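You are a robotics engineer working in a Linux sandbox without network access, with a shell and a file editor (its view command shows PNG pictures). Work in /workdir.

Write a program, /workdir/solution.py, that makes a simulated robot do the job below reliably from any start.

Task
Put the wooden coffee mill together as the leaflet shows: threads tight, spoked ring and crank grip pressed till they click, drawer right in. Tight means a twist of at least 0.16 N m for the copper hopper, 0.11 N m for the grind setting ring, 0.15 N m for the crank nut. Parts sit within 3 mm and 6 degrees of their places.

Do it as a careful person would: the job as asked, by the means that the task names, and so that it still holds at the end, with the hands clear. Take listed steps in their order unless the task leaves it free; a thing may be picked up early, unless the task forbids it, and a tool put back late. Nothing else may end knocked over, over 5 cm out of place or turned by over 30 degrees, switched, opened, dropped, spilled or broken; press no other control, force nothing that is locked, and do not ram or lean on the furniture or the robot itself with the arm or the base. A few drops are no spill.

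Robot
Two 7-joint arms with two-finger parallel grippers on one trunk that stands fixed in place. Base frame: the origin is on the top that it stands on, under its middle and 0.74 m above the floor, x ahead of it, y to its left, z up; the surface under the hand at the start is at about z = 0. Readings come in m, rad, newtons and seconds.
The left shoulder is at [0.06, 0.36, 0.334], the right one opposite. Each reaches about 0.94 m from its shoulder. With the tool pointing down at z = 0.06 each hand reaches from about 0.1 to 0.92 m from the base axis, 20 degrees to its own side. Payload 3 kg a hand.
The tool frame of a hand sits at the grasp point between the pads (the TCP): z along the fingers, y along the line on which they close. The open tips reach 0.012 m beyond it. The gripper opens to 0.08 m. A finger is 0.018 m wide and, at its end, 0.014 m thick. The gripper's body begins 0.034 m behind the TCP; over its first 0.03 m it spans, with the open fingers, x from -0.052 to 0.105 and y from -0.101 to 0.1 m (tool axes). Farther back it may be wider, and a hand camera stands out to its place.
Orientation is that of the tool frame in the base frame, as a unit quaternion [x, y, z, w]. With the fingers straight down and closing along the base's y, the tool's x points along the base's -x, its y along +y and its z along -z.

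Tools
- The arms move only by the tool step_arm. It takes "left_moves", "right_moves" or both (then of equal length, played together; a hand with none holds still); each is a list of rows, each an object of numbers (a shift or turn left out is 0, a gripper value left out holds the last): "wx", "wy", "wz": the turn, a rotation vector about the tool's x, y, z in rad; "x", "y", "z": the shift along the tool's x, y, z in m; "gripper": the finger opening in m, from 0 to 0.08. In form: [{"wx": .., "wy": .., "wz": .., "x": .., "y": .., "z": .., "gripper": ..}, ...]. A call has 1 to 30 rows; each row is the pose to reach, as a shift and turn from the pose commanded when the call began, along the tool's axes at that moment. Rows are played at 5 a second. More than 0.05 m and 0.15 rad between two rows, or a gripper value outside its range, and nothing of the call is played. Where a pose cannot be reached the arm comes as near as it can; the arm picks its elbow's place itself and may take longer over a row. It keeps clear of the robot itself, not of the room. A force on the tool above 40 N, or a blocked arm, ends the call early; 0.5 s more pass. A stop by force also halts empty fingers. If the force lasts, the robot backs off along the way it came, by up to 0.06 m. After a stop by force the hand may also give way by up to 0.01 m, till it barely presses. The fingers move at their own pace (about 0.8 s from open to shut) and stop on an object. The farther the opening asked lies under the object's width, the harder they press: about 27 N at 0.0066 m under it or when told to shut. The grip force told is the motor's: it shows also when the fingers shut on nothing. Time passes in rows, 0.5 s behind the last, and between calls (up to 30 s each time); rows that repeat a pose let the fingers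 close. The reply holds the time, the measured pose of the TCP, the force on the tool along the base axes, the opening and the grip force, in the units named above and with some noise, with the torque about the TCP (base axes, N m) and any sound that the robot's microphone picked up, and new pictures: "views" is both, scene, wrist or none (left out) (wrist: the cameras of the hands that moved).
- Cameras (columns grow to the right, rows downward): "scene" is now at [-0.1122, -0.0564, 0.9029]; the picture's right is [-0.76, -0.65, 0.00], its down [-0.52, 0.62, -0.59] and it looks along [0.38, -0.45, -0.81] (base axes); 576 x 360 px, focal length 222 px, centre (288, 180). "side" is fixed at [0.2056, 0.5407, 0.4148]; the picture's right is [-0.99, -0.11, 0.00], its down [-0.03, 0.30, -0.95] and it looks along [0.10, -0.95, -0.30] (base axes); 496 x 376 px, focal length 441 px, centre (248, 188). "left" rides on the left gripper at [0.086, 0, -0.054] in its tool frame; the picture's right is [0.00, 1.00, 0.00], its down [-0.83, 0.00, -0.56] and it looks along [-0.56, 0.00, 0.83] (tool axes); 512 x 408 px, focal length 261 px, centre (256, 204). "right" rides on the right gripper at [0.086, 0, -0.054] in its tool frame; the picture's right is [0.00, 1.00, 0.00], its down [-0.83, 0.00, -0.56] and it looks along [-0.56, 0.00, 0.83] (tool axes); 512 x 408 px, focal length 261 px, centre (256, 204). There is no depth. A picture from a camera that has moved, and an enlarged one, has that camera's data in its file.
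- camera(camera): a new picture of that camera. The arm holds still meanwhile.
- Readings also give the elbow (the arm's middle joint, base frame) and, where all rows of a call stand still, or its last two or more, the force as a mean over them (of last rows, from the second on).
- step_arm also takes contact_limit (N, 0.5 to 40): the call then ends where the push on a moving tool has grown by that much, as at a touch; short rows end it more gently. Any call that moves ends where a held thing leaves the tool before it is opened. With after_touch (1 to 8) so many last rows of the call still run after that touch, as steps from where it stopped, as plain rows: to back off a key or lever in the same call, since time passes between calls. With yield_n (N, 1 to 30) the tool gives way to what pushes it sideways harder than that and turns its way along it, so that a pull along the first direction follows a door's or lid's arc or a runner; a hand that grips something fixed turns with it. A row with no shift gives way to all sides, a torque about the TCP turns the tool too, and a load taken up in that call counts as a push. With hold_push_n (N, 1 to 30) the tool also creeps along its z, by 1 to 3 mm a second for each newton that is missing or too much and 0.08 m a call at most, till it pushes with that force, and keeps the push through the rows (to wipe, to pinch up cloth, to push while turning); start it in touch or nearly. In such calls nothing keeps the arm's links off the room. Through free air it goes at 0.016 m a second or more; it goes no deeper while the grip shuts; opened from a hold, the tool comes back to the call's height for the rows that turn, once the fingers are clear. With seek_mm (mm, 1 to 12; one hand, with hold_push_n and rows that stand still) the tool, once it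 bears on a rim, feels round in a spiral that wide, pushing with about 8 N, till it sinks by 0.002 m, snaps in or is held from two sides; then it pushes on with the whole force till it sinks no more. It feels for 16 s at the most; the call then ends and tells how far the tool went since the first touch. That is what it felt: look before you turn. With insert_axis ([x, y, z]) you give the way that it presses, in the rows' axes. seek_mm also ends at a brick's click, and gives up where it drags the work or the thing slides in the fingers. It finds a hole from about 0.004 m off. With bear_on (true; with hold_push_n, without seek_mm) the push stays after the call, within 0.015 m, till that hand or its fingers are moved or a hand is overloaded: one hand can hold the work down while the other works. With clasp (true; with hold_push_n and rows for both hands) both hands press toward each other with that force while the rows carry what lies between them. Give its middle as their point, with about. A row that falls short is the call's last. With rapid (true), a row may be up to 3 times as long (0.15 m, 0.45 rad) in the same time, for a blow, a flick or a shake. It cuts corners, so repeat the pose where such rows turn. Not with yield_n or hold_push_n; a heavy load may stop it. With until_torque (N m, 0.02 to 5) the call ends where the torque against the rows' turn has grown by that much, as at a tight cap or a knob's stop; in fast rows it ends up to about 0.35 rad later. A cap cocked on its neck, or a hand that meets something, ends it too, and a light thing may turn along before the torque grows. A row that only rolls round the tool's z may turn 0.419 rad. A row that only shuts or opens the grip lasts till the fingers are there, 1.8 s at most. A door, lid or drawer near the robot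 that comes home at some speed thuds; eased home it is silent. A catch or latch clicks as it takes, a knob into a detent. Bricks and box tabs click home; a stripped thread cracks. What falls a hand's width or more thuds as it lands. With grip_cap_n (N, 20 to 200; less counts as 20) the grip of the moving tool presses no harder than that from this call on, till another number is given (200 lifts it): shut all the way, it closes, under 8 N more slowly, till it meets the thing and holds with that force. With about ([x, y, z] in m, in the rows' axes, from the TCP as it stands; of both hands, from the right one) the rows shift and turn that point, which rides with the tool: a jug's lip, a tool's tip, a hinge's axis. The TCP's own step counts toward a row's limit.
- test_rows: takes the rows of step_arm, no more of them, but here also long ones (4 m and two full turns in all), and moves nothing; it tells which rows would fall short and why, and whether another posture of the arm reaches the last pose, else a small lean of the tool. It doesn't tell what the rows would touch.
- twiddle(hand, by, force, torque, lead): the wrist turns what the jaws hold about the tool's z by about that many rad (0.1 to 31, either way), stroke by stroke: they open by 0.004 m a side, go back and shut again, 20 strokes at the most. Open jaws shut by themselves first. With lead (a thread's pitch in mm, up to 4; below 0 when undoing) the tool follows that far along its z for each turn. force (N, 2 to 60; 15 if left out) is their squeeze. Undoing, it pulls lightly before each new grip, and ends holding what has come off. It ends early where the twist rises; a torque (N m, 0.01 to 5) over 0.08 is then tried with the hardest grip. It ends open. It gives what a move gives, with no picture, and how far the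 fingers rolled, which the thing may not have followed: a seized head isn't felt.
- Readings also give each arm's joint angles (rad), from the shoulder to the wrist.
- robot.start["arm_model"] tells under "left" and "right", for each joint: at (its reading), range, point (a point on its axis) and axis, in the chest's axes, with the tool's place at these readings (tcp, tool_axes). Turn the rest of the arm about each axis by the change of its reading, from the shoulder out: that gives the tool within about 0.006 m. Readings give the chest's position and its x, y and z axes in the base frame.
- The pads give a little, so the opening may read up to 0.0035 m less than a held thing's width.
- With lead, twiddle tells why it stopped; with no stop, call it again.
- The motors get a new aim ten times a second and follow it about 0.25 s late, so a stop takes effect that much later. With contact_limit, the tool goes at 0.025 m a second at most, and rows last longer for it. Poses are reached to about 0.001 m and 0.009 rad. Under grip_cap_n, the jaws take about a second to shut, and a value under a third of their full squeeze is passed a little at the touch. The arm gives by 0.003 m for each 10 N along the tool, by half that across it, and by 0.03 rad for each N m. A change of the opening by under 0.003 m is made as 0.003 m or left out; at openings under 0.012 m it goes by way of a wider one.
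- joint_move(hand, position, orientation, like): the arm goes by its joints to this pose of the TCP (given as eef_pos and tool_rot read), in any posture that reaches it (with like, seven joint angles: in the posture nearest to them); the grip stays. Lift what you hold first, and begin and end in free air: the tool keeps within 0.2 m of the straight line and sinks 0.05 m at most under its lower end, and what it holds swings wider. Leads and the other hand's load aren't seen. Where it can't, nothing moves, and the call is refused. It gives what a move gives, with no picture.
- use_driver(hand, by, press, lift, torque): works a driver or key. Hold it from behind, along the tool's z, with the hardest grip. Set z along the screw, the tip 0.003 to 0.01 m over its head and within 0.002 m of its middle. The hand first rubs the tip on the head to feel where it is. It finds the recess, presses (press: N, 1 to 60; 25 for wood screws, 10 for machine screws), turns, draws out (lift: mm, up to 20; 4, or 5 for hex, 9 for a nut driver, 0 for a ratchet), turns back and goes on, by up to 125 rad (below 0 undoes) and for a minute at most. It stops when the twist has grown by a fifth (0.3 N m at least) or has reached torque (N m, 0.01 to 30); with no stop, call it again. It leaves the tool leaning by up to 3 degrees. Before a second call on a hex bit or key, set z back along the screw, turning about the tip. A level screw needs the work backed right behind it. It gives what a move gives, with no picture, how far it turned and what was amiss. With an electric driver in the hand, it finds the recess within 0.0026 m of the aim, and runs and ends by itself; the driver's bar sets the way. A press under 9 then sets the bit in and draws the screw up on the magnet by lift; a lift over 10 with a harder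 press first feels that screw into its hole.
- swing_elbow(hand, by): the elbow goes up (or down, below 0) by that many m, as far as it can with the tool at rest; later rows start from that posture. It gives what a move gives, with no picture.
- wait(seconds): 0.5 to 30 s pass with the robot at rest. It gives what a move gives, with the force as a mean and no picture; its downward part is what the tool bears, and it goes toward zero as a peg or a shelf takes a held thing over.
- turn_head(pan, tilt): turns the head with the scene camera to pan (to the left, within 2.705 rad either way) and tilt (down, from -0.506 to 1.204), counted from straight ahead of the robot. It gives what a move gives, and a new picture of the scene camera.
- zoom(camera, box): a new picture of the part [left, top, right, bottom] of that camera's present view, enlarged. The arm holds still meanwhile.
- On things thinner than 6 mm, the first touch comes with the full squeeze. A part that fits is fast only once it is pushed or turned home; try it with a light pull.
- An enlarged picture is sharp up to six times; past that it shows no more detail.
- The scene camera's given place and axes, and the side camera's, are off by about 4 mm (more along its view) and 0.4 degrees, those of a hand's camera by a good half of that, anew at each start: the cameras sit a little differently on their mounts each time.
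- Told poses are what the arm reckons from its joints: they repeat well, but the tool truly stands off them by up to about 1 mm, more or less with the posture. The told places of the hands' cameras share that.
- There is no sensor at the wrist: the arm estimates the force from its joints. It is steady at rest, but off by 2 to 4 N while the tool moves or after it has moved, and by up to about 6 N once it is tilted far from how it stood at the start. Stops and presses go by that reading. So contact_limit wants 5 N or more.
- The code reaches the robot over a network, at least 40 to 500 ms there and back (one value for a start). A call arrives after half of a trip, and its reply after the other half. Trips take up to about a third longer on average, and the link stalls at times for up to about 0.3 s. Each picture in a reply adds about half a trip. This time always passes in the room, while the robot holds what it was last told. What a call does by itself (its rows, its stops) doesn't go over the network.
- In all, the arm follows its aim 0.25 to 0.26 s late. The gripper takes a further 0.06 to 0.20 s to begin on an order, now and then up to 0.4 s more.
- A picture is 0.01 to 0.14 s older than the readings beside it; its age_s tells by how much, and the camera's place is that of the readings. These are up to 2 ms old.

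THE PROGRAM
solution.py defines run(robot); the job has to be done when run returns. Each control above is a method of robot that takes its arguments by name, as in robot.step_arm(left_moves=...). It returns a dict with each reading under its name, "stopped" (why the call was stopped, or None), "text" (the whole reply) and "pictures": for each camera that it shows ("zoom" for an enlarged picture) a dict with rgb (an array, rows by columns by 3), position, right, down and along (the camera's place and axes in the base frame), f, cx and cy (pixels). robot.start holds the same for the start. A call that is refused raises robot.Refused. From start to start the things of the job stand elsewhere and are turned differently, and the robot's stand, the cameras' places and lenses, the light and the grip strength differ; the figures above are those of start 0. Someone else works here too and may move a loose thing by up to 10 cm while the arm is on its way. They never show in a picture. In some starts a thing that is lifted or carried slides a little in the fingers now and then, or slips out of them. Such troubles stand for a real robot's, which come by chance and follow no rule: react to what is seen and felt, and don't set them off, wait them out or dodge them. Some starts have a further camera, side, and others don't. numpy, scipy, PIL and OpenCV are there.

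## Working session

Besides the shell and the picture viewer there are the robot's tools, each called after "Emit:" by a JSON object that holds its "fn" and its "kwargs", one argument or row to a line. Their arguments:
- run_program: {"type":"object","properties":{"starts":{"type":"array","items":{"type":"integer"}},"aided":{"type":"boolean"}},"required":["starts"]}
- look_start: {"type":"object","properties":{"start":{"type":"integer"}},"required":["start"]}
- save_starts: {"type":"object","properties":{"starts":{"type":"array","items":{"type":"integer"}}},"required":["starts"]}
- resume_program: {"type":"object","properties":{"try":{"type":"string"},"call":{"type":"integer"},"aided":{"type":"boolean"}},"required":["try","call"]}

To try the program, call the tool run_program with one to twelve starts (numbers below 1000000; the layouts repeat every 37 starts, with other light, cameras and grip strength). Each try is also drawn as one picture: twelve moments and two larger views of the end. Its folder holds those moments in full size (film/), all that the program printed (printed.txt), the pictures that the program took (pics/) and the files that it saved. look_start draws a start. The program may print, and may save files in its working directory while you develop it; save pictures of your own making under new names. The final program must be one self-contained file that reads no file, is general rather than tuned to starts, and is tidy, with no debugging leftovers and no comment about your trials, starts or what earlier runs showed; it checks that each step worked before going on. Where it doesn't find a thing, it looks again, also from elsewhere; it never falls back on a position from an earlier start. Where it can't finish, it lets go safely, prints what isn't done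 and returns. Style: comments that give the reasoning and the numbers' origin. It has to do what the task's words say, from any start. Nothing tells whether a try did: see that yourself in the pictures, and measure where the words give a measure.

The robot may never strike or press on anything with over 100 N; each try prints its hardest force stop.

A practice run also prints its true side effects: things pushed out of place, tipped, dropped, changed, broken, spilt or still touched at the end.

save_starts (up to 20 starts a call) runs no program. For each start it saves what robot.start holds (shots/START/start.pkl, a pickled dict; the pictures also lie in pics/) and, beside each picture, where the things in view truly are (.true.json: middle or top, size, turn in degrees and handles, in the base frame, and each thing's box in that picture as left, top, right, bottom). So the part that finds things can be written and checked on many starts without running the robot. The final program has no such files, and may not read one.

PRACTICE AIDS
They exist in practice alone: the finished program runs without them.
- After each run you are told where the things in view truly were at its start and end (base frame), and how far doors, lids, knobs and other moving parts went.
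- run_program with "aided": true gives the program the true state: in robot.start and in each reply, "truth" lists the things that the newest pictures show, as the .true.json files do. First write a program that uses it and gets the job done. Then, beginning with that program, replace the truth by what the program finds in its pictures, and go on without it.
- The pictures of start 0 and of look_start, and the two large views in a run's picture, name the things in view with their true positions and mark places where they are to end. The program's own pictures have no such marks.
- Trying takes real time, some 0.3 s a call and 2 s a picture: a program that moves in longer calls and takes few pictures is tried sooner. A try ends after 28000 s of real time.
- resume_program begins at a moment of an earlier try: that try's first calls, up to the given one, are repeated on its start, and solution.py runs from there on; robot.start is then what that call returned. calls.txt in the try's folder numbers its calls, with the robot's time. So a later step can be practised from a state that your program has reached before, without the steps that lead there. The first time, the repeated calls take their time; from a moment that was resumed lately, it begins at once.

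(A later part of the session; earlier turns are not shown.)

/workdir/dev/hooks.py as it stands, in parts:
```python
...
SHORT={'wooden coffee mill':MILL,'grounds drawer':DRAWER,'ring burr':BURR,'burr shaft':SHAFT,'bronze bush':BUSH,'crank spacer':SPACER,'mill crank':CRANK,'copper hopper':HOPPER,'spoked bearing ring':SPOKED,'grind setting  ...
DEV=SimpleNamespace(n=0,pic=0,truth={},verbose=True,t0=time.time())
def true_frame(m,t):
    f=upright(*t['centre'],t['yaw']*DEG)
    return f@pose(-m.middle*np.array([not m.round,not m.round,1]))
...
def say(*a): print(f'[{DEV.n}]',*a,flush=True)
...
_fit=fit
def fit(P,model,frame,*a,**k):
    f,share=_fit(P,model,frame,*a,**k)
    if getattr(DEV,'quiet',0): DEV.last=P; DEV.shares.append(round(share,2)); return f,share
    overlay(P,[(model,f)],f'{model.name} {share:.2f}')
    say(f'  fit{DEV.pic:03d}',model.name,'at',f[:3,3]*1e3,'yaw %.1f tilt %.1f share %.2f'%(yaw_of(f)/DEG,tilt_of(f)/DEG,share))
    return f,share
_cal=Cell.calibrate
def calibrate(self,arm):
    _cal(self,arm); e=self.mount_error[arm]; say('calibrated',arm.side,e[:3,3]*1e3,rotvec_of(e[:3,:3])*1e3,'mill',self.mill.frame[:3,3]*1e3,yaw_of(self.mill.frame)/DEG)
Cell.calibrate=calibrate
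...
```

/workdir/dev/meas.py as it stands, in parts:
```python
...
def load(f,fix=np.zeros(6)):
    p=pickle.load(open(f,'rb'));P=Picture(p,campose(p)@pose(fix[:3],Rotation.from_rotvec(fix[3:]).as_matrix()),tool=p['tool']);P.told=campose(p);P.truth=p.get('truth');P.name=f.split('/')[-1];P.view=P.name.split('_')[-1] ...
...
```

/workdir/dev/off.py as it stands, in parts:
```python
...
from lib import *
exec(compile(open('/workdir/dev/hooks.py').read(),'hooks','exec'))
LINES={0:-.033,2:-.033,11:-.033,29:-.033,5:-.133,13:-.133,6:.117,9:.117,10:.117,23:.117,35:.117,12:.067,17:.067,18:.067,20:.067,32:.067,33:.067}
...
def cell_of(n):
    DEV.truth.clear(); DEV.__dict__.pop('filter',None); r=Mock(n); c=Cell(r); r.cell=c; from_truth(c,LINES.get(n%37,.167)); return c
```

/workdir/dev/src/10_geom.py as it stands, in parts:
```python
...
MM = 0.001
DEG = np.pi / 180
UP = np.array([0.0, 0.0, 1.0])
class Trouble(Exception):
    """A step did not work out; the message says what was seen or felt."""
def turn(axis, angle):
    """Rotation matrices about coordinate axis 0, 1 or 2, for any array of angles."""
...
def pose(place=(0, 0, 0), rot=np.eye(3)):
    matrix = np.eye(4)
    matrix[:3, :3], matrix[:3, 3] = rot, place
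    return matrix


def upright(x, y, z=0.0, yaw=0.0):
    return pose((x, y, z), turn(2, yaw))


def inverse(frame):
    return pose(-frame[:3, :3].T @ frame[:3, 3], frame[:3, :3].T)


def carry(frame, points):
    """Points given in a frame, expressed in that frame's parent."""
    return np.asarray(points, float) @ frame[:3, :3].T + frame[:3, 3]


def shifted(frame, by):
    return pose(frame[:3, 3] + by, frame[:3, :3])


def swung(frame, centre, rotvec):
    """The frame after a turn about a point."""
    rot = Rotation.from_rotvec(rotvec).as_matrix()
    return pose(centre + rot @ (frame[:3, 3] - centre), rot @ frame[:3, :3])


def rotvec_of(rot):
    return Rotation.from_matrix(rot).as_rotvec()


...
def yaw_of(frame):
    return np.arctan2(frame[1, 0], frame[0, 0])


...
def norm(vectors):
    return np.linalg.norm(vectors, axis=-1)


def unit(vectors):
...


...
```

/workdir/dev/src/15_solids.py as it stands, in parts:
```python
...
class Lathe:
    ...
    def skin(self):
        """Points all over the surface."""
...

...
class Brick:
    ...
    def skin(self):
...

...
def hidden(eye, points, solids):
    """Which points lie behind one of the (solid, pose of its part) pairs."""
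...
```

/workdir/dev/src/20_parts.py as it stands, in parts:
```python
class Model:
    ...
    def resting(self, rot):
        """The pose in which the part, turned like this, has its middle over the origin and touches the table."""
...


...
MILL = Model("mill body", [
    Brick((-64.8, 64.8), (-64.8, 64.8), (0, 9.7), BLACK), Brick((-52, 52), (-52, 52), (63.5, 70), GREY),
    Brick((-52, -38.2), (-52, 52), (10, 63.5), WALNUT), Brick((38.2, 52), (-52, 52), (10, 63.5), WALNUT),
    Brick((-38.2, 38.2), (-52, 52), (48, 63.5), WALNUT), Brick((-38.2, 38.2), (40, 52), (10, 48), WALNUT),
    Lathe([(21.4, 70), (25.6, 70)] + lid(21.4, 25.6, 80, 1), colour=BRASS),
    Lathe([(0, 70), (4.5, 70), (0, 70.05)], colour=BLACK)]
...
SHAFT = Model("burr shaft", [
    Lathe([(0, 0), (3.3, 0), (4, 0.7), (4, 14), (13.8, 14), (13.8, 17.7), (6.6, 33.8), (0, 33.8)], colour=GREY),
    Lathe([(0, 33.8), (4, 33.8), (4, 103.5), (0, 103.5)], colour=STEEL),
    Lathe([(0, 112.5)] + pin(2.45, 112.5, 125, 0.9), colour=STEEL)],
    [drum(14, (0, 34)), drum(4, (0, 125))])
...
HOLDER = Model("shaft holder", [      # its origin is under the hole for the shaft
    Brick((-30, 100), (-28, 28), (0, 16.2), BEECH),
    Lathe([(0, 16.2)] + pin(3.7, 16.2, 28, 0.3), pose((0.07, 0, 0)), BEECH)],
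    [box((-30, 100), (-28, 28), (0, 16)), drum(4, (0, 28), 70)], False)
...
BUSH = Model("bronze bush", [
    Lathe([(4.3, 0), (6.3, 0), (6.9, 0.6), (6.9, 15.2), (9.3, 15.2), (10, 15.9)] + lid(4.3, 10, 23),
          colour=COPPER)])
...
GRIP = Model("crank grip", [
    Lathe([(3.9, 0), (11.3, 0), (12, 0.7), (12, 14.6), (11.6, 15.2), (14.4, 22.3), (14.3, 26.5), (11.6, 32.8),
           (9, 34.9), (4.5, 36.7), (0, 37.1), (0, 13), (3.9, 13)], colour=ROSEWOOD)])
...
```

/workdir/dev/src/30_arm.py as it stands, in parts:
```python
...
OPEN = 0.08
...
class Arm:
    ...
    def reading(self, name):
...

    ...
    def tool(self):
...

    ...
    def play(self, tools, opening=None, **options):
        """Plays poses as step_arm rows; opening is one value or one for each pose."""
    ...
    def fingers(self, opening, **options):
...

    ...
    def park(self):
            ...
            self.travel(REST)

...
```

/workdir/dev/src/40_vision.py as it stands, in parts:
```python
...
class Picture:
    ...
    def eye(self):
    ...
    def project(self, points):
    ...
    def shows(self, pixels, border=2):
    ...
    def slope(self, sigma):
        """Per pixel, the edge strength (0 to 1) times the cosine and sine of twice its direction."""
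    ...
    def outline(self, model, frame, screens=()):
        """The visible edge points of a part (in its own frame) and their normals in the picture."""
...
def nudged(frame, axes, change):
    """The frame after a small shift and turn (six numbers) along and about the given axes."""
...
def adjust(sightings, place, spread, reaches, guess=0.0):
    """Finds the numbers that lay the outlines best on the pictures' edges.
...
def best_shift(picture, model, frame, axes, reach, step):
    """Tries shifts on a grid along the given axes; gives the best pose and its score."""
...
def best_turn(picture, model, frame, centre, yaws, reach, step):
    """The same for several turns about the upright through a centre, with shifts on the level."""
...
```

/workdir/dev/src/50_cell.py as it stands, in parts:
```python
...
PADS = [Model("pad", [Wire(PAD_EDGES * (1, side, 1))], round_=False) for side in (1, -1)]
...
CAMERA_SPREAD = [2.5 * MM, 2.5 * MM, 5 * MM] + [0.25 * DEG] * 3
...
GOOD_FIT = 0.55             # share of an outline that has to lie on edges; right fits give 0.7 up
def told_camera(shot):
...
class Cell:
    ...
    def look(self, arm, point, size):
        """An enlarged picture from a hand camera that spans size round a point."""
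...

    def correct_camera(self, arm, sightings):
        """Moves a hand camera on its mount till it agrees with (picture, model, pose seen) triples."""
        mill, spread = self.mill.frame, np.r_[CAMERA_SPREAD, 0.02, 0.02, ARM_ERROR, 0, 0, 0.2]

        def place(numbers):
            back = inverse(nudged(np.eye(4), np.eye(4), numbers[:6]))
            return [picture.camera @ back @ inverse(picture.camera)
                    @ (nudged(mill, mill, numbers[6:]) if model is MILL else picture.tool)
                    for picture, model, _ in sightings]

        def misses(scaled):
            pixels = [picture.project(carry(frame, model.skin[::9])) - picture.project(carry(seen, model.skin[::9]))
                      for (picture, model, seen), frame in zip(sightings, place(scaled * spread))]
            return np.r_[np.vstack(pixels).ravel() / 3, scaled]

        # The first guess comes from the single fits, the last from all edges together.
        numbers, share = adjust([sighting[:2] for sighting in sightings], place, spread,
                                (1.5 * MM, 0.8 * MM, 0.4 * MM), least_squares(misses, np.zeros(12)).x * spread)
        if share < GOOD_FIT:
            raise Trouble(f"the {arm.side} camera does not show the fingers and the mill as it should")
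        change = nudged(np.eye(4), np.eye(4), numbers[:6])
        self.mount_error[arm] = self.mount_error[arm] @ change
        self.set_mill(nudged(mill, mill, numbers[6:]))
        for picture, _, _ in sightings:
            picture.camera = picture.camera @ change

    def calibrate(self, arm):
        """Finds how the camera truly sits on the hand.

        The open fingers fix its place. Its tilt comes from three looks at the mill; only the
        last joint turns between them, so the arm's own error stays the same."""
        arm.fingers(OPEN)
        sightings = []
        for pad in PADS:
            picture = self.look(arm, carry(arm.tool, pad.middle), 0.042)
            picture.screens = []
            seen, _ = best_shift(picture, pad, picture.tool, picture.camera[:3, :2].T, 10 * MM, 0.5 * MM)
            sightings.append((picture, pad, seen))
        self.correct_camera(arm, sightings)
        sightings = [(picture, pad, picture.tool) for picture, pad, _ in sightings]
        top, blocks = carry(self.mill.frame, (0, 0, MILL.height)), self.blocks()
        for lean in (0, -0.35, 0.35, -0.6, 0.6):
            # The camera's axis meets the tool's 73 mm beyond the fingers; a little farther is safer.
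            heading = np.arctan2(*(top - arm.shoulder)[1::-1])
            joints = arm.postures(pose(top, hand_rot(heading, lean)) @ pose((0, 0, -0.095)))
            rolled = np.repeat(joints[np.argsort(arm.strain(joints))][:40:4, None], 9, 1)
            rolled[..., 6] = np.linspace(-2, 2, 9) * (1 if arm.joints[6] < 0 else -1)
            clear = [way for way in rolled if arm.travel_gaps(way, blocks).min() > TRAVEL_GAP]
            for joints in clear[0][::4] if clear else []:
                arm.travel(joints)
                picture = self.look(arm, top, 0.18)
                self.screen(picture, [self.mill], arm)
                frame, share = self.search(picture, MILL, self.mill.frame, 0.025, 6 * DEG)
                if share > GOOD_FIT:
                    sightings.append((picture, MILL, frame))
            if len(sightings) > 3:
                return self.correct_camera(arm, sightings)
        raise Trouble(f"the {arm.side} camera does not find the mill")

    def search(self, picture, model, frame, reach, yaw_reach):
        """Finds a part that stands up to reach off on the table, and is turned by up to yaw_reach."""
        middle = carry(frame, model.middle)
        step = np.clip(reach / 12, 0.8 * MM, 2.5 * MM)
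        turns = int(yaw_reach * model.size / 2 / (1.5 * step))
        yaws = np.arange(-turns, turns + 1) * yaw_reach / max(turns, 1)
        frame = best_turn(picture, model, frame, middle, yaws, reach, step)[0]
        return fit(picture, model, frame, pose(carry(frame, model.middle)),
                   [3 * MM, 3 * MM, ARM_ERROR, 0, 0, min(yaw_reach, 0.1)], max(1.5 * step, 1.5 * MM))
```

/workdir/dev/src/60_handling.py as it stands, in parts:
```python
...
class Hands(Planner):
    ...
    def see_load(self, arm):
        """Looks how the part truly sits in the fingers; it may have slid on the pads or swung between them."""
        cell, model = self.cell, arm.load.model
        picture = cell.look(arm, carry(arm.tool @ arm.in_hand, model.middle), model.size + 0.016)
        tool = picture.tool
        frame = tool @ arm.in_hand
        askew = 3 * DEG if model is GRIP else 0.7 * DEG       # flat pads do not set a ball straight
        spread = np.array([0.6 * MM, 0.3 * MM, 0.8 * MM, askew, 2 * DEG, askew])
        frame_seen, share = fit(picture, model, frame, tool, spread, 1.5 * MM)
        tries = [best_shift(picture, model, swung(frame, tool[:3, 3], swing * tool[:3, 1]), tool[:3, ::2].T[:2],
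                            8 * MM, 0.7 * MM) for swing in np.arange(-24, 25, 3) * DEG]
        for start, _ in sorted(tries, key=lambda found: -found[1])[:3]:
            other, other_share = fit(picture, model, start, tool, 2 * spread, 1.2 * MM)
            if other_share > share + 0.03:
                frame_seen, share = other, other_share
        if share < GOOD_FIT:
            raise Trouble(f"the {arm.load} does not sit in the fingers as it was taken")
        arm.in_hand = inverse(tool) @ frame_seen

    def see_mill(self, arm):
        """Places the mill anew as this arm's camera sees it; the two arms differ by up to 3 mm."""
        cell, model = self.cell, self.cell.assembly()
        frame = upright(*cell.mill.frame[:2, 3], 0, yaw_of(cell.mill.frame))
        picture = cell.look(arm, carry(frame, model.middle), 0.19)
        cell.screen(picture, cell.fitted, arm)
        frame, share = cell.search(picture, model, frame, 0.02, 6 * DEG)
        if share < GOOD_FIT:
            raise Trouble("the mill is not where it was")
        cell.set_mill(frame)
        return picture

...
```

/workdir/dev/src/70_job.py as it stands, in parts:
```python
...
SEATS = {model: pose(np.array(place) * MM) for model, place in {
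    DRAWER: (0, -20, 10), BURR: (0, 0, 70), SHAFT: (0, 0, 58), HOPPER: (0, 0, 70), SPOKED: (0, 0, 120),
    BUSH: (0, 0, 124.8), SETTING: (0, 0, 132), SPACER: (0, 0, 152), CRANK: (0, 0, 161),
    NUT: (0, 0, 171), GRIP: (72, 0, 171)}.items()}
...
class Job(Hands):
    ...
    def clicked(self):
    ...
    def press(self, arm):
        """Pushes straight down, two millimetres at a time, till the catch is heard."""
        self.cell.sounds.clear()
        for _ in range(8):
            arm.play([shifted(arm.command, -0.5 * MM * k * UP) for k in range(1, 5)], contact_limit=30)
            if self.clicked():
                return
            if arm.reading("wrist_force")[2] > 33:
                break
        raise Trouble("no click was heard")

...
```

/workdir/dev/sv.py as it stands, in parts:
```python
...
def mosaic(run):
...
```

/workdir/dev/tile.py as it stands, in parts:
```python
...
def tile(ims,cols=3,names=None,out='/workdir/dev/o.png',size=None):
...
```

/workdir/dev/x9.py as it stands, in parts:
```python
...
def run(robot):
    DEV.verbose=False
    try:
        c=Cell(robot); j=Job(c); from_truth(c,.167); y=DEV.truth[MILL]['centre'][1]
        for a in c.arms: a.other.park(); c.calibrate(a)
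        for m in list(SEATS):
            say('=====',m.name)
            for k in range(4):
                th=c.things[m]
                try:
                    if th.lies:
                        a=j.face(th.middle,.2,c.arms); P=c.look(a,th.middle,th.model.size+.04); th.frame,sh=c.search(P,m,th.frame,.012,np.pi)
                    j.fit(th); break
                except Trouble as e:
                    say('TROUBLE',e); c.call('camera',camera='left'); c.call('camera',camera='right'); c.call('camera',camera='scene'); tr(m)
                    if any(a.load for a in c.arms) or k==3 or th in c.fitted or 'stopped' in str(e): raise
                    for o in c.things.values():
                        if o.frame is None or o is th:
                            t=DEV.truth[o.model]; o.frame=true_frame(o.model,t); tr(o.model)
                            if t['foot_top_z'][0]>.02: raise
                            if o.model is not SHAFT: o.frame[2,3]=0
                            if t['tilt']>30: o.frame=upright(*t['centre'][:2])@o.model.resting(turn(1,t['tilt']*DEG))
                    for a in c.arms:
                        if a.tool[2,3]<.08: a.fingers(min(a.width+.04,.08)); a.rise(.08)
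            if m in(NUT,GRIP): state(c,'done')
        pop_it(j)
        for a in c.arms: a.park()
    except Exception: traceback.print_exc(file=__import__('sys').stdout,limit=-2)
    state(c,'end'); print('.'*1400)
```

```bash
cd /workdir; cp -r dev/src dev/src_v2; python3 - <<'EOF'
import re
p='dev/src/50_cell.py'; s=open(p).read()
a=s.index('    def correct_camera('); b=s.index('    def search(')
s=s[:a]+'''    def calibrate(self, arm):
        """Finds how the camera truly sits on the hand, from the pads of the open fingers.

        That makes it exact where it counts: at the fingers and just beyond them."""
        arm.fingers(OPEN)
        sightings, seen = [], []
        for pad in PADS:
            picture = self.look(arm, carry(arm.tool, pad.middle), 0.042)
            picture.screens = []
            sightings.append((picture, pad))
            seen.append(best_shift(picture, pad, picture.tool, picture.camera[:3, :2].T, 10 * MM, 0.5 * MM)[0])

        def place(numbers):
            back = inverse(nudged(np.eye(4), np.eye(4), numbers))
            return [picture.camera @ back @ inverse(picture.camera) @ picture.tool for picture, _ in sightings]

        def misses(scaled):
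            pixels = [picture.project(carry(frame, pad.skin[::9])) - picture.project(carry(found, pad.skin[::9]))
                      for (picture, pad), frame, found in zip(sightings, place(scaled * CAMERA_SPREAD), seen)]
            return np.r_[np.vstack(pixels).ravel() / 3, scaled]

        # The first guess comes from the two pads singly, the last from all their edges together.
        guess = least_squares(misses, np.zeros(6)).x * CAMERA_SPREAD
        numbers, share = adjust(sightings, place, CAMERA_SPREAD, (1.5 * MM, 0.8 * MM, 0.4 * MM), guess)
        if share < GOOD_FIT:
            raise Trouble(f"the {arm.side} camera does not show the fingers as it should")
        self.mount_error[arm] = self.mount_error[arm] @ nudged(np.eye(4), np.eye(4), numbers)
        return share

'''+s[b:]
open(p,'w').write(s)

p='dev/src/60_handling.py'; s=open(p).read()
a=s.index('        frame_seen, share = fit(picture, model, frame, tool, spread, 1.5 * MM)'); b=s.index('    def see_mill(')
s=s[:a]+'''        seen, share = fit(picture, model, frame, tool, spread, 1.5 * MM)
        expected, needed = len(picture.outline(model, frame)[0]), share + 0.08
        # One picture says little about the distance, so only what weight can do is tried: a slide
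        # straight down or up, and a swing between the pads. It has to fit clearly better.
        tries = [best_shift(picture, model, swung(frame, tool[:3, 3], swing * tool[:3, 1]), [UP], 8 * MM, 0.5 * MM)
                 for swing in np.arange(-24, 25, 3) * DEG]
        for start, _ in sorted(tries, key=lambda found: -found[1])[:3]:
            other, other_share = fit(picture, model, start, tool, 1.5 * spread, 1.2 * MM)
            other_share *= min(len(picture.outline(model, other)[0]) / max(expected, 1), 1)
            if other_share > needed:
                seen, share, needed = other, other_share, other_share
        if share < GOOD_FIT:
            raise Trouble(f"the {arm.load} does not sit in the fingers as it was taken")
        arm.in_hand = inverse(tool) @ seen

'''+s[b:]
open(p,'w').write(s)

p='dev/src/70_job.py'; s=open(p).read()
a=s.index('        for _ in range(8):\n            arm.play([shifted(arm.command, -0.5'); b=s.index('        raise Trouble("no click')
s=s[:a]+'''        for _ in range(20):      # a stretched arm gives by nearly 1 mm for each newton
            stopped = arm.play([shifted(arm.command, -0.5 * MM * k * UP) for k in range(1, 5)])["stopped"]
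            if self.clicked():
                return
            if stopped or arm.reading("wrist_force")[2] > 36:
                break
'''+s[b:]
open(p,'w').write(s)

p='dev/hooks.py'; s=open(p).read()
s=s.replace("""_cal(self,arm); e=self.mount_error[arm]; say('calibrated',arm.side,e[:3,3]*1e3,rotvec_of(e[:3,:3])*1e3,'mill',self.mill.frame[:3,3]*1e3,yaw_of(self.mill.frame)/DEG)""","""s=_cal(self,arm); e=self.mount_error[arm]; say('calibrated',arm.side,e[:3,3]*1e3,rotvec_of(e[:3,:3])*1e3,'share %.2f'%s)""")
open(p,'w').write(s)
p='dev/x9.py'; s=open(p).read()
s=s.replace("for a in c.arms: a.other.park(); c.calibrate(a)","for a in c.arms: c.calibrate(a)")
open(p,'w').write(s)
EOF
grep -E "RESULT|=== start" /tmp/feas/all2.txt; grep -A14 "=== start 0" /tmp/feas/all.txt | cut -c1-200 | tail -3; awk '/=== start 0/,/RESULT 0/' /tmp/feas/all.txt | cut -c1-220 | tail -6;  awk '/=== start 2$/,/RESULT 2/' /tmp/feas/all.txt | cut -c1-220 | tail -6; awk '/=== start 7$/,/RESULT 7/' /tmp/feas/all.txt | cut -c1-220 | tail -4; awk '/=== start 11$/,/RESULT 11/' /tmp/feas/all.txt | cut -c1-220 | tail -4; cat dev/lib.py | head -60
```

```text
=== start 14
[183] plan bronze bush None uses [('r', 0.8), ('r', 1.7), ('r', 0.8)] 2.9s
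[183]   move bronze bush None [ 0.41 -0.5 ] -> None 0.1s
RESULT 0 FAIL Trouble('no hand can take the bronze bush to its place') 28s
[81] plan burr shaft right cost 0.6+0.3 w8 pitch 0 in way [] uses [('r', 0.3)] 0.1s
[93] plan copper hopper right cost 1.9+1.0 w59 pitch 40 in way [] uses [('r', 1.0)] 0.7s
[170] plan spoked ring right cost 2.2+1.1 w23 pitch 35 in way [] uses [('r', 1.1)] 0.4s
[183] plan bronze bush None uses [('r', 0.8), ('r', 1.7), ('r', 0.8)] 2.9s
[183]   move bronze bush None [ 0.41 -0.5 ] -> None 0.1s
RESULT 0 FAIL Trouble('no hand can take the bronze bush to its place') 28s
[349]   move crank grip left cost 2.4+0.4 w37 pitch 0 in way [] [ 0.42 -0.18] -> [ 0.43 -0.17] 3.1s
[360] plan crank grip None uses [('l', 1.0), ('r', 1.9)] 0.4s
[360]   move crank grip left cost 2.4+0.4 w37 pitch 0 in way [] [ 0.42 -0.18] -> [ 0.43 -0.17] 3.1s
[371] plan crank grip None uses [('l', 1.0), ('r', 1.9)] 0.4s
[371]   move crank grip left cost 2.4+0.4 w37 pitch 0 in way [] [ 0.42 -0.18] -> [ 0.43 -0.17] 3.1s
RESULT 2 FAIL Trouble('no hand can take the crank grip to its place') 68s
[246] post left cost 2.4 [-0.17 -0.98 -0.  ] 1.0
[252] plan crank grip None uses [('r', 0.6), ('l', 1.1)] 0.1s
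[252]   move crank grip None [ 0.13 -0.02] -> None 0.1s
RESULT 7 FAIL Trouble('no hand can take the crank grip to its place') 20s
[152] plan spoked ring right cost 2.2+1.0 w23 pitch 35 in way [] uses [('r', 1.0)] 0.2s
[165] plan bronze bush None uses [('r', 1.4), ('r', 0.8), ('r', 1.7)] 2.2s
[165]   move bronze bush None [ 0.47 -0.53] -> None 0.1s
RESULT 11 FAIL Trouble('no hand can take the bronze bush to its place') 17s
import os
os.environ['OMP_NUM_THREADS']='1'
import pickle,glob,sys,json,time
sys.path.insert(0,'/workdir/dev')
from tile import tile
for f in sorted(glob.glob('/workdir/dev/src/*.py')): exec(compile(open(f).read(),f,'exec'))
np.set_printoptions(precision=3,suppress=True,linewidth=170)
def campose(p):
    R=np.c_[p['right'],p['down'],p['along']];u,_,v=np.linalg.svd(R);return pose(p['position'],u@v)
def draw(P,items,scale=1,rot=True):
    im=cv2.resize(P.rgb[:,:,::-1],None,fx=scale,fy=scale,interpolation=cv2.INTER_CUBIC)
    for model,frame in items:
        own,n=P.outline(model,frame);uv=P.project(carry(frame,own))
        for u in uv: cv2.circle(im,(int((u[0]*scale-.5)*16),int((u[1]*scale-.5)*16)),13,(255,255,0),-1,cv2.LINE_AA,4)
    return im[::-1,::-1] if rot else im
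MODELS=dict(mill=MILL,drawer=DRAWER,burr=BURR,shaft=SHAFT,holder=HOLDER,hopper=HOPPER,spoked=SPOKED,bush=BUSH,setting=SETTING,spacer=SPACER,crank=CRANK,nut=NUT,grip=GRIP)
def true_frame(n,t):
    m=MODELS[n];f=upright(*t['centre'],t['yaw']*DEG)
    return f@pose(-m.middle*np.array([not m.round,not m.round,1]))
```

```bash
cd /workdir/dev; cat sv.py; cat > t.py <<'EOF'
from off import *
for n in (0,11,7,2,16):
    c=cell_of(n)
    print(n,'wall %.3f'%c.wall,[(m.name.split()[-1],np.round(t['centre'][:2],3).tolist(),t['yaw'],t['tilt']) for m,t in DEV.truth.items() if m!='leaflet' and m in (MILL,HOLDER,BUSH,GRIP)])
EOF
python3 t.py
```

```text
from lib import *
import truth as TR
def shot(run,name): return pickle.load(open(glob.glob(f'/workdir/runs/{run}/{name}*.pkl')[0],'rb'))
def mosaic(run):
    fs=sorted(glob.glob(f'/workdir/runs/{run}/tile*.pkl')); T=[pickle.load(open(f,'rb')) for f in fs]
    cx,cy=T[0]['cx'],T[0]['cy']; H,W=T[0]['rgb'].shape[:2]
    off=[(int(round(cx-t['cx'])),int(round(cy-t['cy']))) for t in T]
    im=np.zeros((max(o[1] for o in off)+H,max(o[0] for o in off)+W,3),np.uint8)
    for t,(u,v) in zip(T,off): im[v:v+H,u:u+W]=t['rgb']
    return dict(T[0],rgb=im)
if __name__=='__main__':
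    s=mosaic('033_start0'); print(s['rgb'].shape,s['f'],s['position']); cv2.imwrite('/workdir/dev/o.png',s['rgb'][:,:,::-1])
    tile([shot(f'033_start{n}',k)['rgb'][:,:,::-1] for n in (0,26,13) for k in('first','whole') if (n,k)!=(13,'whole')],2,out='/workdir/dev/o2.png')
0 wall -0.743 [('body', [0.427, -0.314], -98.0, 0), ('bush', [0.4, -0.494], 92.0, 80), ('grip', [0.217, -0.172], -129.0, 84), ('holder', [0.44, -0.484], -88.0, 0)]
11 wall -0.743 [('body', [0.429, -0.322], -91.0, 0), ('bush', [0.475, -0.54], -109.0, 79), ('grip', [0.29, -0.052], -63.0, 84), ('holder', [0.37, -0.514], -73.0, 0)]
7 wall -0.543 [('body', [0.377, -0.12], -100.0, 0), ('bush', [0.374, -0.417], 106.0, 0), ('grip', [0.108, -0.019], 137.0, 84), ('holder', [0.431, -0.322], -90.0, 0)]
2 wall -0.743 [('body', [0.427, -0.321], -94.0, 0), ('bush', [0.483, -0.431], 82.0, 0), ('grip', [0.248, -0.11], 8.0, 84), ('holder', [0.389, -0.485], -99.0, 0)]
16 wall -0.543 [('body', [0.436, -0.118], -93.0, 0), ('bush', [0.497, -0.314], -107.0, 79), ('grip', [0.279, 0.164], 73.0, 84), ('holder', [0.464, -0.281], -107.0, 0)]
```

```bash
cd /workdir/dev; cat > t.py <<'EOF'
from off import *
from sv import *
ims=[]
for n in (0,11,16):
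    s=mosaic(f'033_start{n}'); P=Picture(s,told_camera(s)); c=cell_of(n)
    for m in (BUSH,GRIP):
        u=P.project(np.array(DEV.truth[m]['centre'])).astype(int)
        crop=s['rgb'][max(u[1]-90,0):u[1]+90,max(u[0]-90,0):u[0]+90,::-1]
        if crop.size: ims.append(cv2.resize(crop,(400,400),interpolation=cv2.INTER_CUBIC))
tile(ims,3,out='/workdir/dev/o.png')
EOF
python3 t.py
```

```text
(no output)
```

View /workdir/dev/o.png

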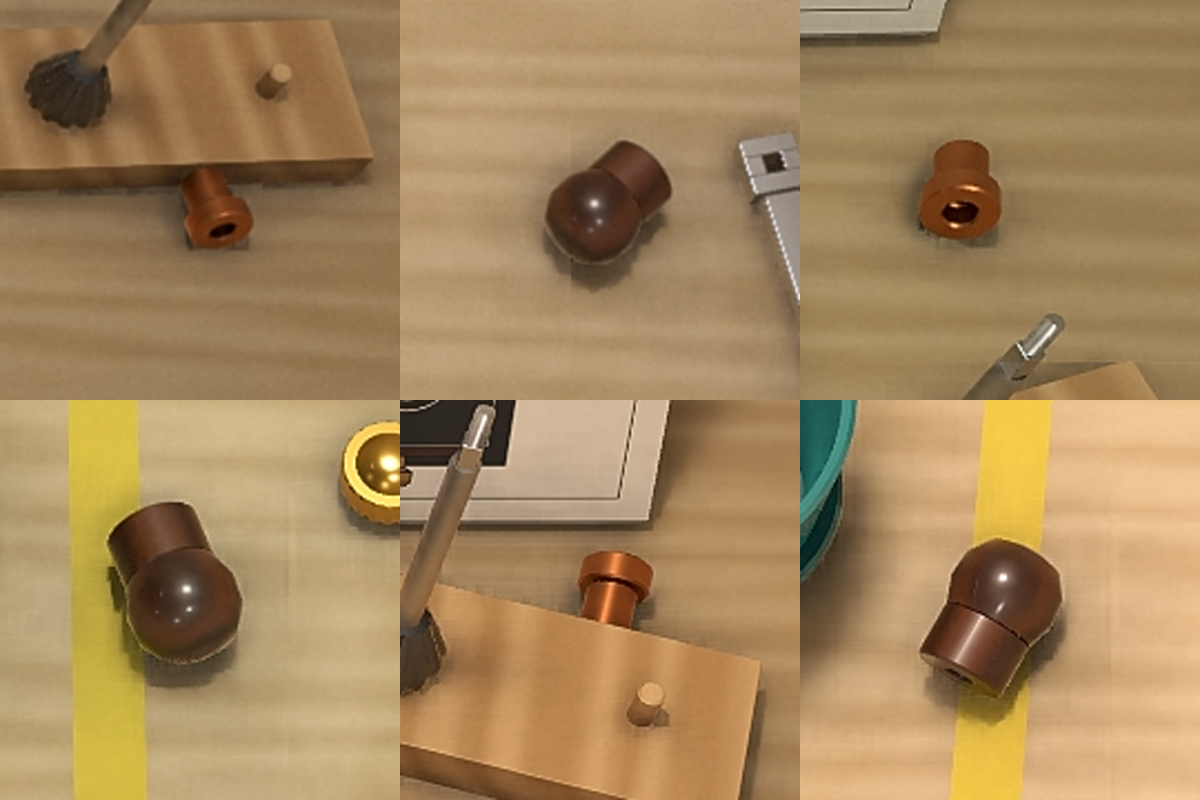

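```bash
cd /workdir/dev
cat x11.py; cat > t.py <<'EOF'
from off import *
from sv import *
ims=[]
for n in (23,26):
    s=mosaic(f'033_start{n}'); P=Picture(s,told_camera(s)); print(s['rgb'].shape,s['f'])
    b=norm(P.slope(1.0))
    ims+=[cv2.resize(s['rgb'][:,:,::-1],None,fx=.42,fy=.42,interpolation=cv2.INTER_AREA),cv2.resize(np.repeat((b*255).astype(np.uint8)[...,None],3,2),None,fx=.42,fy=.42,interpolation=cv2.INTER_AREA)]
tile(ims,2,out='/workdir/dev/o.png')
EOF
python3 t.py
```

```text
def keep(c,name,shot):
    d={k:shot[k] for k in('rgb','position','right','down','along','f','cx','cy')}
    d['reply']={k:v for k,v in c.reply.items() if k.startswith(('left_','right_'))}
    pickle.dump(d,open(name+'.pkl','wb'))
def run(robot):
    DEV.verbose=False
    c=Cell(robot); j=Job(c)
    r=c.call('turn_head',pan=0,tilt=1.1); keep(c,'first',r['pictures']['scene'])
    T={t['name']:t for t in robot.start['truth']+r['truth']}
    L=T['mesh filter']['centre'][1]-.083; from_truth(c,L)
    for a in c.arms: a.park()
    r=c.call('camera',camera='scene'); s=r['pictures']['scene']; keep(c,'whole',s); T.update({t['name']:t for t in r['truth']})
    P=Picture(s,told_camera(s))
    uv=P.project(np.array([(x,y,z) for x in(.03,.66) for y in(L-.71,L+.25) for z in(0,)]+[(.7,L-.3,.28)]))
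    lo,hi=np.maximum(uv.min(0),0).astype(int),np.minimum(uv.max(0),P.size)
    for i,u in enumerate(np.arange(lo[0],hi[0],96)):
        for k,v in enumerate(np.arange(lo[1],hi[1],60)):
            r=c.call('zoom',camera='scene',box=[int(u),int(v),int(u+96),int(v+60)]); keep(c,f'tile{k}{i}',r['pictures']['zoom'])
    for k,(p,arms) in enumerate([((.15,-.52,0),[c.right]),((.3,-.3,0),[c.right]),((.35,-.05,0),[c.left])]):
        try: a=j.face(np.array(p),.3,arms)
        except Trouble as e: a=None
        if a: r=c.call('camera',camera=a.side); keep(c,f'hand{k}{a.side}',r['pictures'][a.side]); T.update({t['name']:t for t in r['truth']})
    pickle.dump(T,open('truth.pkl','wb'))
    print('.'*1400)
(1440, 1728, 3) 1453.3
(1440, 2304, 3) 1706.6
```

View /workdir/dev/o.png

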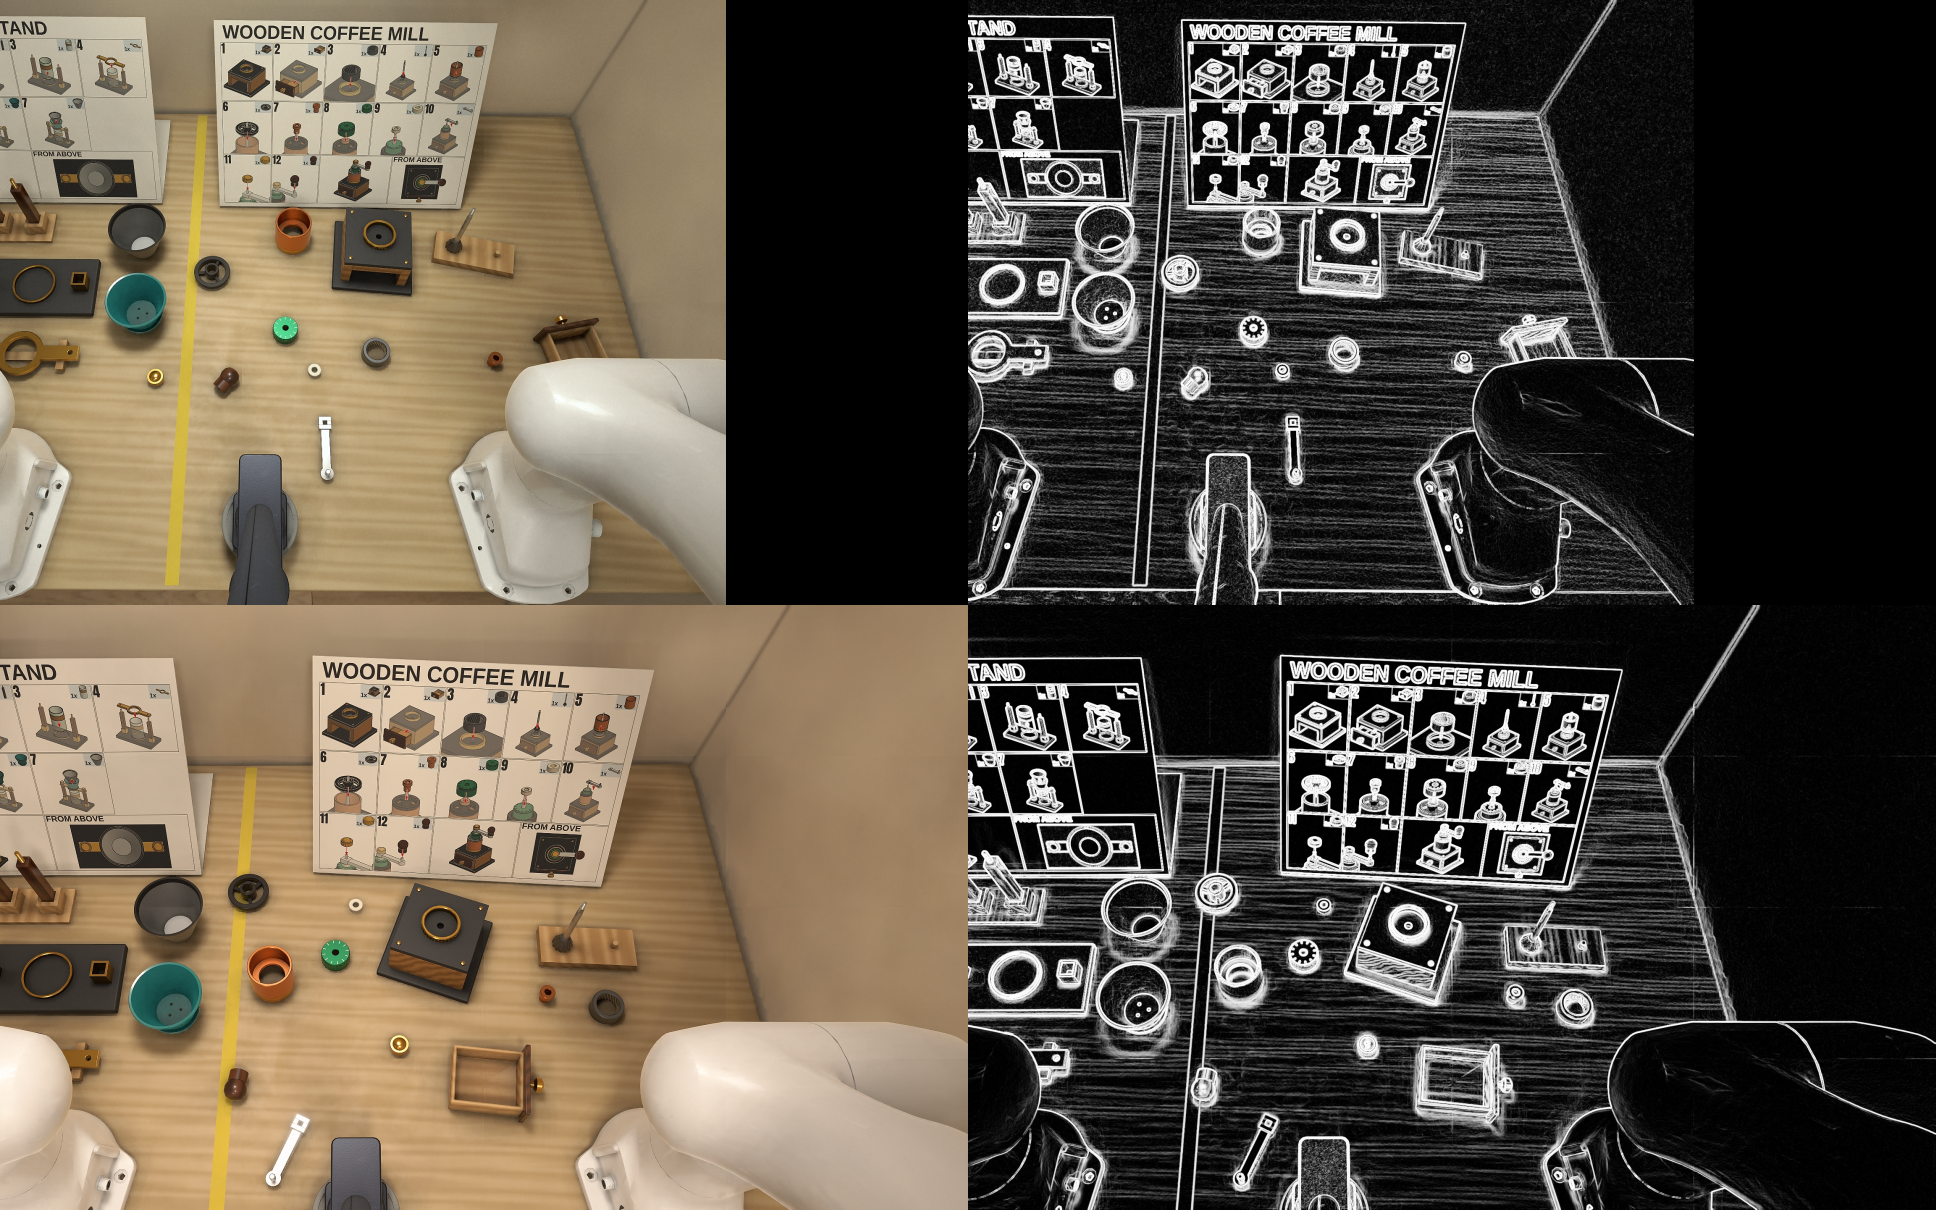

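```bash
cd /workdir/dev; cat > t.py <<'EOF'
from off import *
from sv import *
from scipy.signal import argrelmin
def rests(model):
    tilts=np.arange(-1,182)*DEG
    h=np.array([carry(model.resting(turn(1,t)),model.middle)[2] for t in tilts])
    return (tilts[argrelmin(h)[0]]/DEG).round()
for m in SEATS:
    if m.round: print(m.name,rests(m))
res={}
for n in (0,1,16,20,22,23,24,26,36):
    run=f'033_start{n}'; T=pickle.load(open(f'/workdir/runs/{run}/truth.pkl','rb'))
    shots=[mosaic(run)]+[pickle.load(open(f,'rb')) for f in glob.glob(f'/workdir/runs/{run}/hand*.pkl')]
    for k,s in enumerate(shots):
        P=Picture(s,told_camera(s)); tb=P.project(np.array([(x,y,0) for x in np.arange(.15,.5,.01) for y in np.arange(-.45,0,.01)])); tb=tb[P.shows(tb)].astype(int)
        if len(tb)<50: continue
        table=np.median(P.tone[tb[:,1],tb[:,0]],0)
        for name,t in T.items():
            m=SHORT.get(name)
            if m is None or m=='leaflet': continue
            f=true_frame(m,t); f[2,3]=f[2,3] if m is SHAFT else 0
            if not P.shows(P.project(np.array(t['centre'])),15): continue
            if t['tilt']>30:
                f=upright(*t['centre'][:2])@m.resting(turn(1,t['tilt']*DEG)); f,_=best_turn(P,m,f,carry(f,m.middle),np.arange(0,360,10)*DEG,.016,.0015)
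            else: f,_=best_shift(P,m,f,np.eye(3)[:2],.016,.0012)
            f,sh=_fit(P,m,f,pose(carry(f,m.middle)),[3*MM,3*MM,0,0,0,0.1 if t['tilt']>30 or not m.round else 0])
            if sh<.6: continue
            pts=carry(f,m.skin); pts=pts[~hidden(P.eye,pts+unit(P.eye-pts)*.0005,[(so,f) for so in m.solids])]
            u=P.project(pts); u=u[P.shows(u)].astype(int)
            c=np.median(P.tone[u[:,1],u[:,0]]-table,0)
            res.setdefault(m.name,[]).append([c.mean(),c[0]-c[1],c[1]-c[2],sh,k>0])
for n,v in res.items():
    v=np.array(v); print('%-20s n %2d mean'%(n,len(v)),v[:,:3].mean(0).round(2),'sd',v[:,:3].std(0).round(2),'min',v[:,:3].min(0).round(2),'max',v[:,:3].max(0).round(2),'share head %.2f min %.2f'%(v[v[:,4]==0,3].mean(),v[v[:,4]==0,3].min()))
EOF
time python3 t.py; grep RESULT /tmp/feas/all2.txt
```

```text
ring burr [  0.  90. 180.]
burr shaft [  0.  96. 180.]
copper hopper [  0.  90. 180.]
spoked ring [  0.  90. 180.]
bronze bush [  0.  79. 180.]
grind setting ring [  0.  90. 180.]
crank spacer [  0.  90. 180.]
crank nut [  0.  90. 175.]
crank grip [  0.  84. 158. 175.]
RESULT 14 ok 55s 301 calls
RESULT 15 ok 35s 313 calls
RESULT 16 FAIL Trouble('no hand can take the bronze bush to its place') 17s
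RESULT 17 ok 43s 327 callsTraceback (most recent call last):
  File "/workdir/dev/t.py", line 21, in <module>
    f=true_frame(m,t); f[2,3]=f[2,3] if m is SHAFT else 0
  File "/workdir/dev/lib.py", line 18, in true_frame
    m=MODELS[n];f=upright(*t['centre'],t['yaw']*DEG)
      ~~~~~~^^^
KeyError: <lib.Model object at 0x7f94713f2e40>

real	0m1.949s
user	0m1.374s
sys	0m0.352s
```

```bash
cd /workdir/dev; sed -i '/^def true_frame/,$d' lib.py; time python3 t.py | tail -14
```

```text
ring burr [  0.  90. 180.]
burr shaft [  0.  96. 180.]
copper hopper [  0.  90. 180.]
spoked ring [  0.  90. 180.]
bronze bush [  0.  79. 180.]
grind setting ring [  0.  90. 180.]
crank spacer [  0.  90. 180.]
crank nut [  0.  90. 175.]
crank grip [  0.  84. 158. 175.]Traceback (most recent call last):
  File "/workdir/dev/t.py", line 26, in <module>
    f,sh=_fit(P,m,f,pose(carry(f,m.middle)),[3*MM,3*MM,0,0,0,0.1 if t['tilt']>30 or not m.round else 0])
         ^^^^
NameError: name '_fit' is not defined. Did you mean: 'fit'?

real	0m2.307s
user	0m1.325s
sys	0m0.849s
```

```bash
cd /workdir/dev; sed -i 's/f,sh=_fit(/f,sh=fit(/' t.py; time python3 t.py | tail -13
```

```text
mill body            n 24 mean [-0.43  0.06  0.09] sd [0.11 0.06 0.09] min [-0.73 -0.06 -0.04] max [-0.26  0.15  0.35] share head 0.94 min 0.89
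ring burr            n 21 mean [-0.45 -0.07 -0.14] sd [0.19 0.04 0.04] min [-0.78 -0.17 -0.2 ] max [-0.    0.01 -0.03] share head 0.90 min 0.83
burr shaft           n 22 mean [-0.12 -0.03 -0.07] sd [0.13 0.04 0.04] min [-0.36 -0.1  -0.16] max [ 0.12  0.07 -0.01] share head 0.85 min 0.78
bronze bush          n 22 mean [-0.35  0.22  0.13] sd [0.26 0.09 0.07] min [-0.7  -0.03 -0.04] max [0.29 0.33 0.26] share head 0.89 min 0.72
crank spacer         n 22 mean [ 0.19 -0.06 -0.12] sd [0.31 0.15 0.08] min [-0.93 -0.15 -0.18] max [0.52 0.5  0.14] share head 0.88 min 0.83
crank                n 24 mean [ 0.01 -0.09 -0.16] sd [0.32 0.04 0.07] min [-0.83 -0.17 -0.27] max [ 0.67 -0.03 -0.03] share head 0.85 min 0.79
copper hopper        n 22 mean [-0.34  0.28  0.17] sd [0.17 0.06 0.05] min [-0.66  0.13  0.08] max [0.14 0.37 0.25] share head 0.92 min 0.90
spoked ring          n 18 mean [-0.75 -0.07 -0.14] sd [0.08 0.02 0.04] min [-0.87 -0.11 -0.19] max [-0.54 -0.04 -0.06] share head 0.89 min 0.86
grind setting ring   n 24 mean [-0.56 -0.58  0.1 ] sd [0.11 0.06 0.03] min [-0.82 -0.73  0.03] max [-0.31 -0.47  0.15] share head 0.93 min 0.90
crank nut            n 19 mean [-0.29  0.14  0.39] sd [0.12 0.02 0.04] min [-0.55  0.09  0.31] max [-0.07  0.17  0.46] share head 0.95 min 0.89
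crank grip           n 19 mean [-0.61  0.09 -0.02] sd [0.15 0.06 0.05] min [-1.07 -0.1  -0.18] max [-0.37  0.16  0.05] share head 0.86 min 0.69
shaft holder         n 24 mean [-0.06  0.05  0.06] sd [0.12 0.02 0.02] min [-0.27  0.01 -0.01] max [0.18 0.09 0.11] share head 0.94 min 0.93
drawer               n 16 mean [-0.43  0.06  0.06] sd [0.17 0.03 0.04] min [-0.68  0.01 -0.  ] max [-0.19  0.12  0.16] share head 0.78 min 0.70
real	0m49.668s
user	0m36.456s
sys	0m11.005s
```

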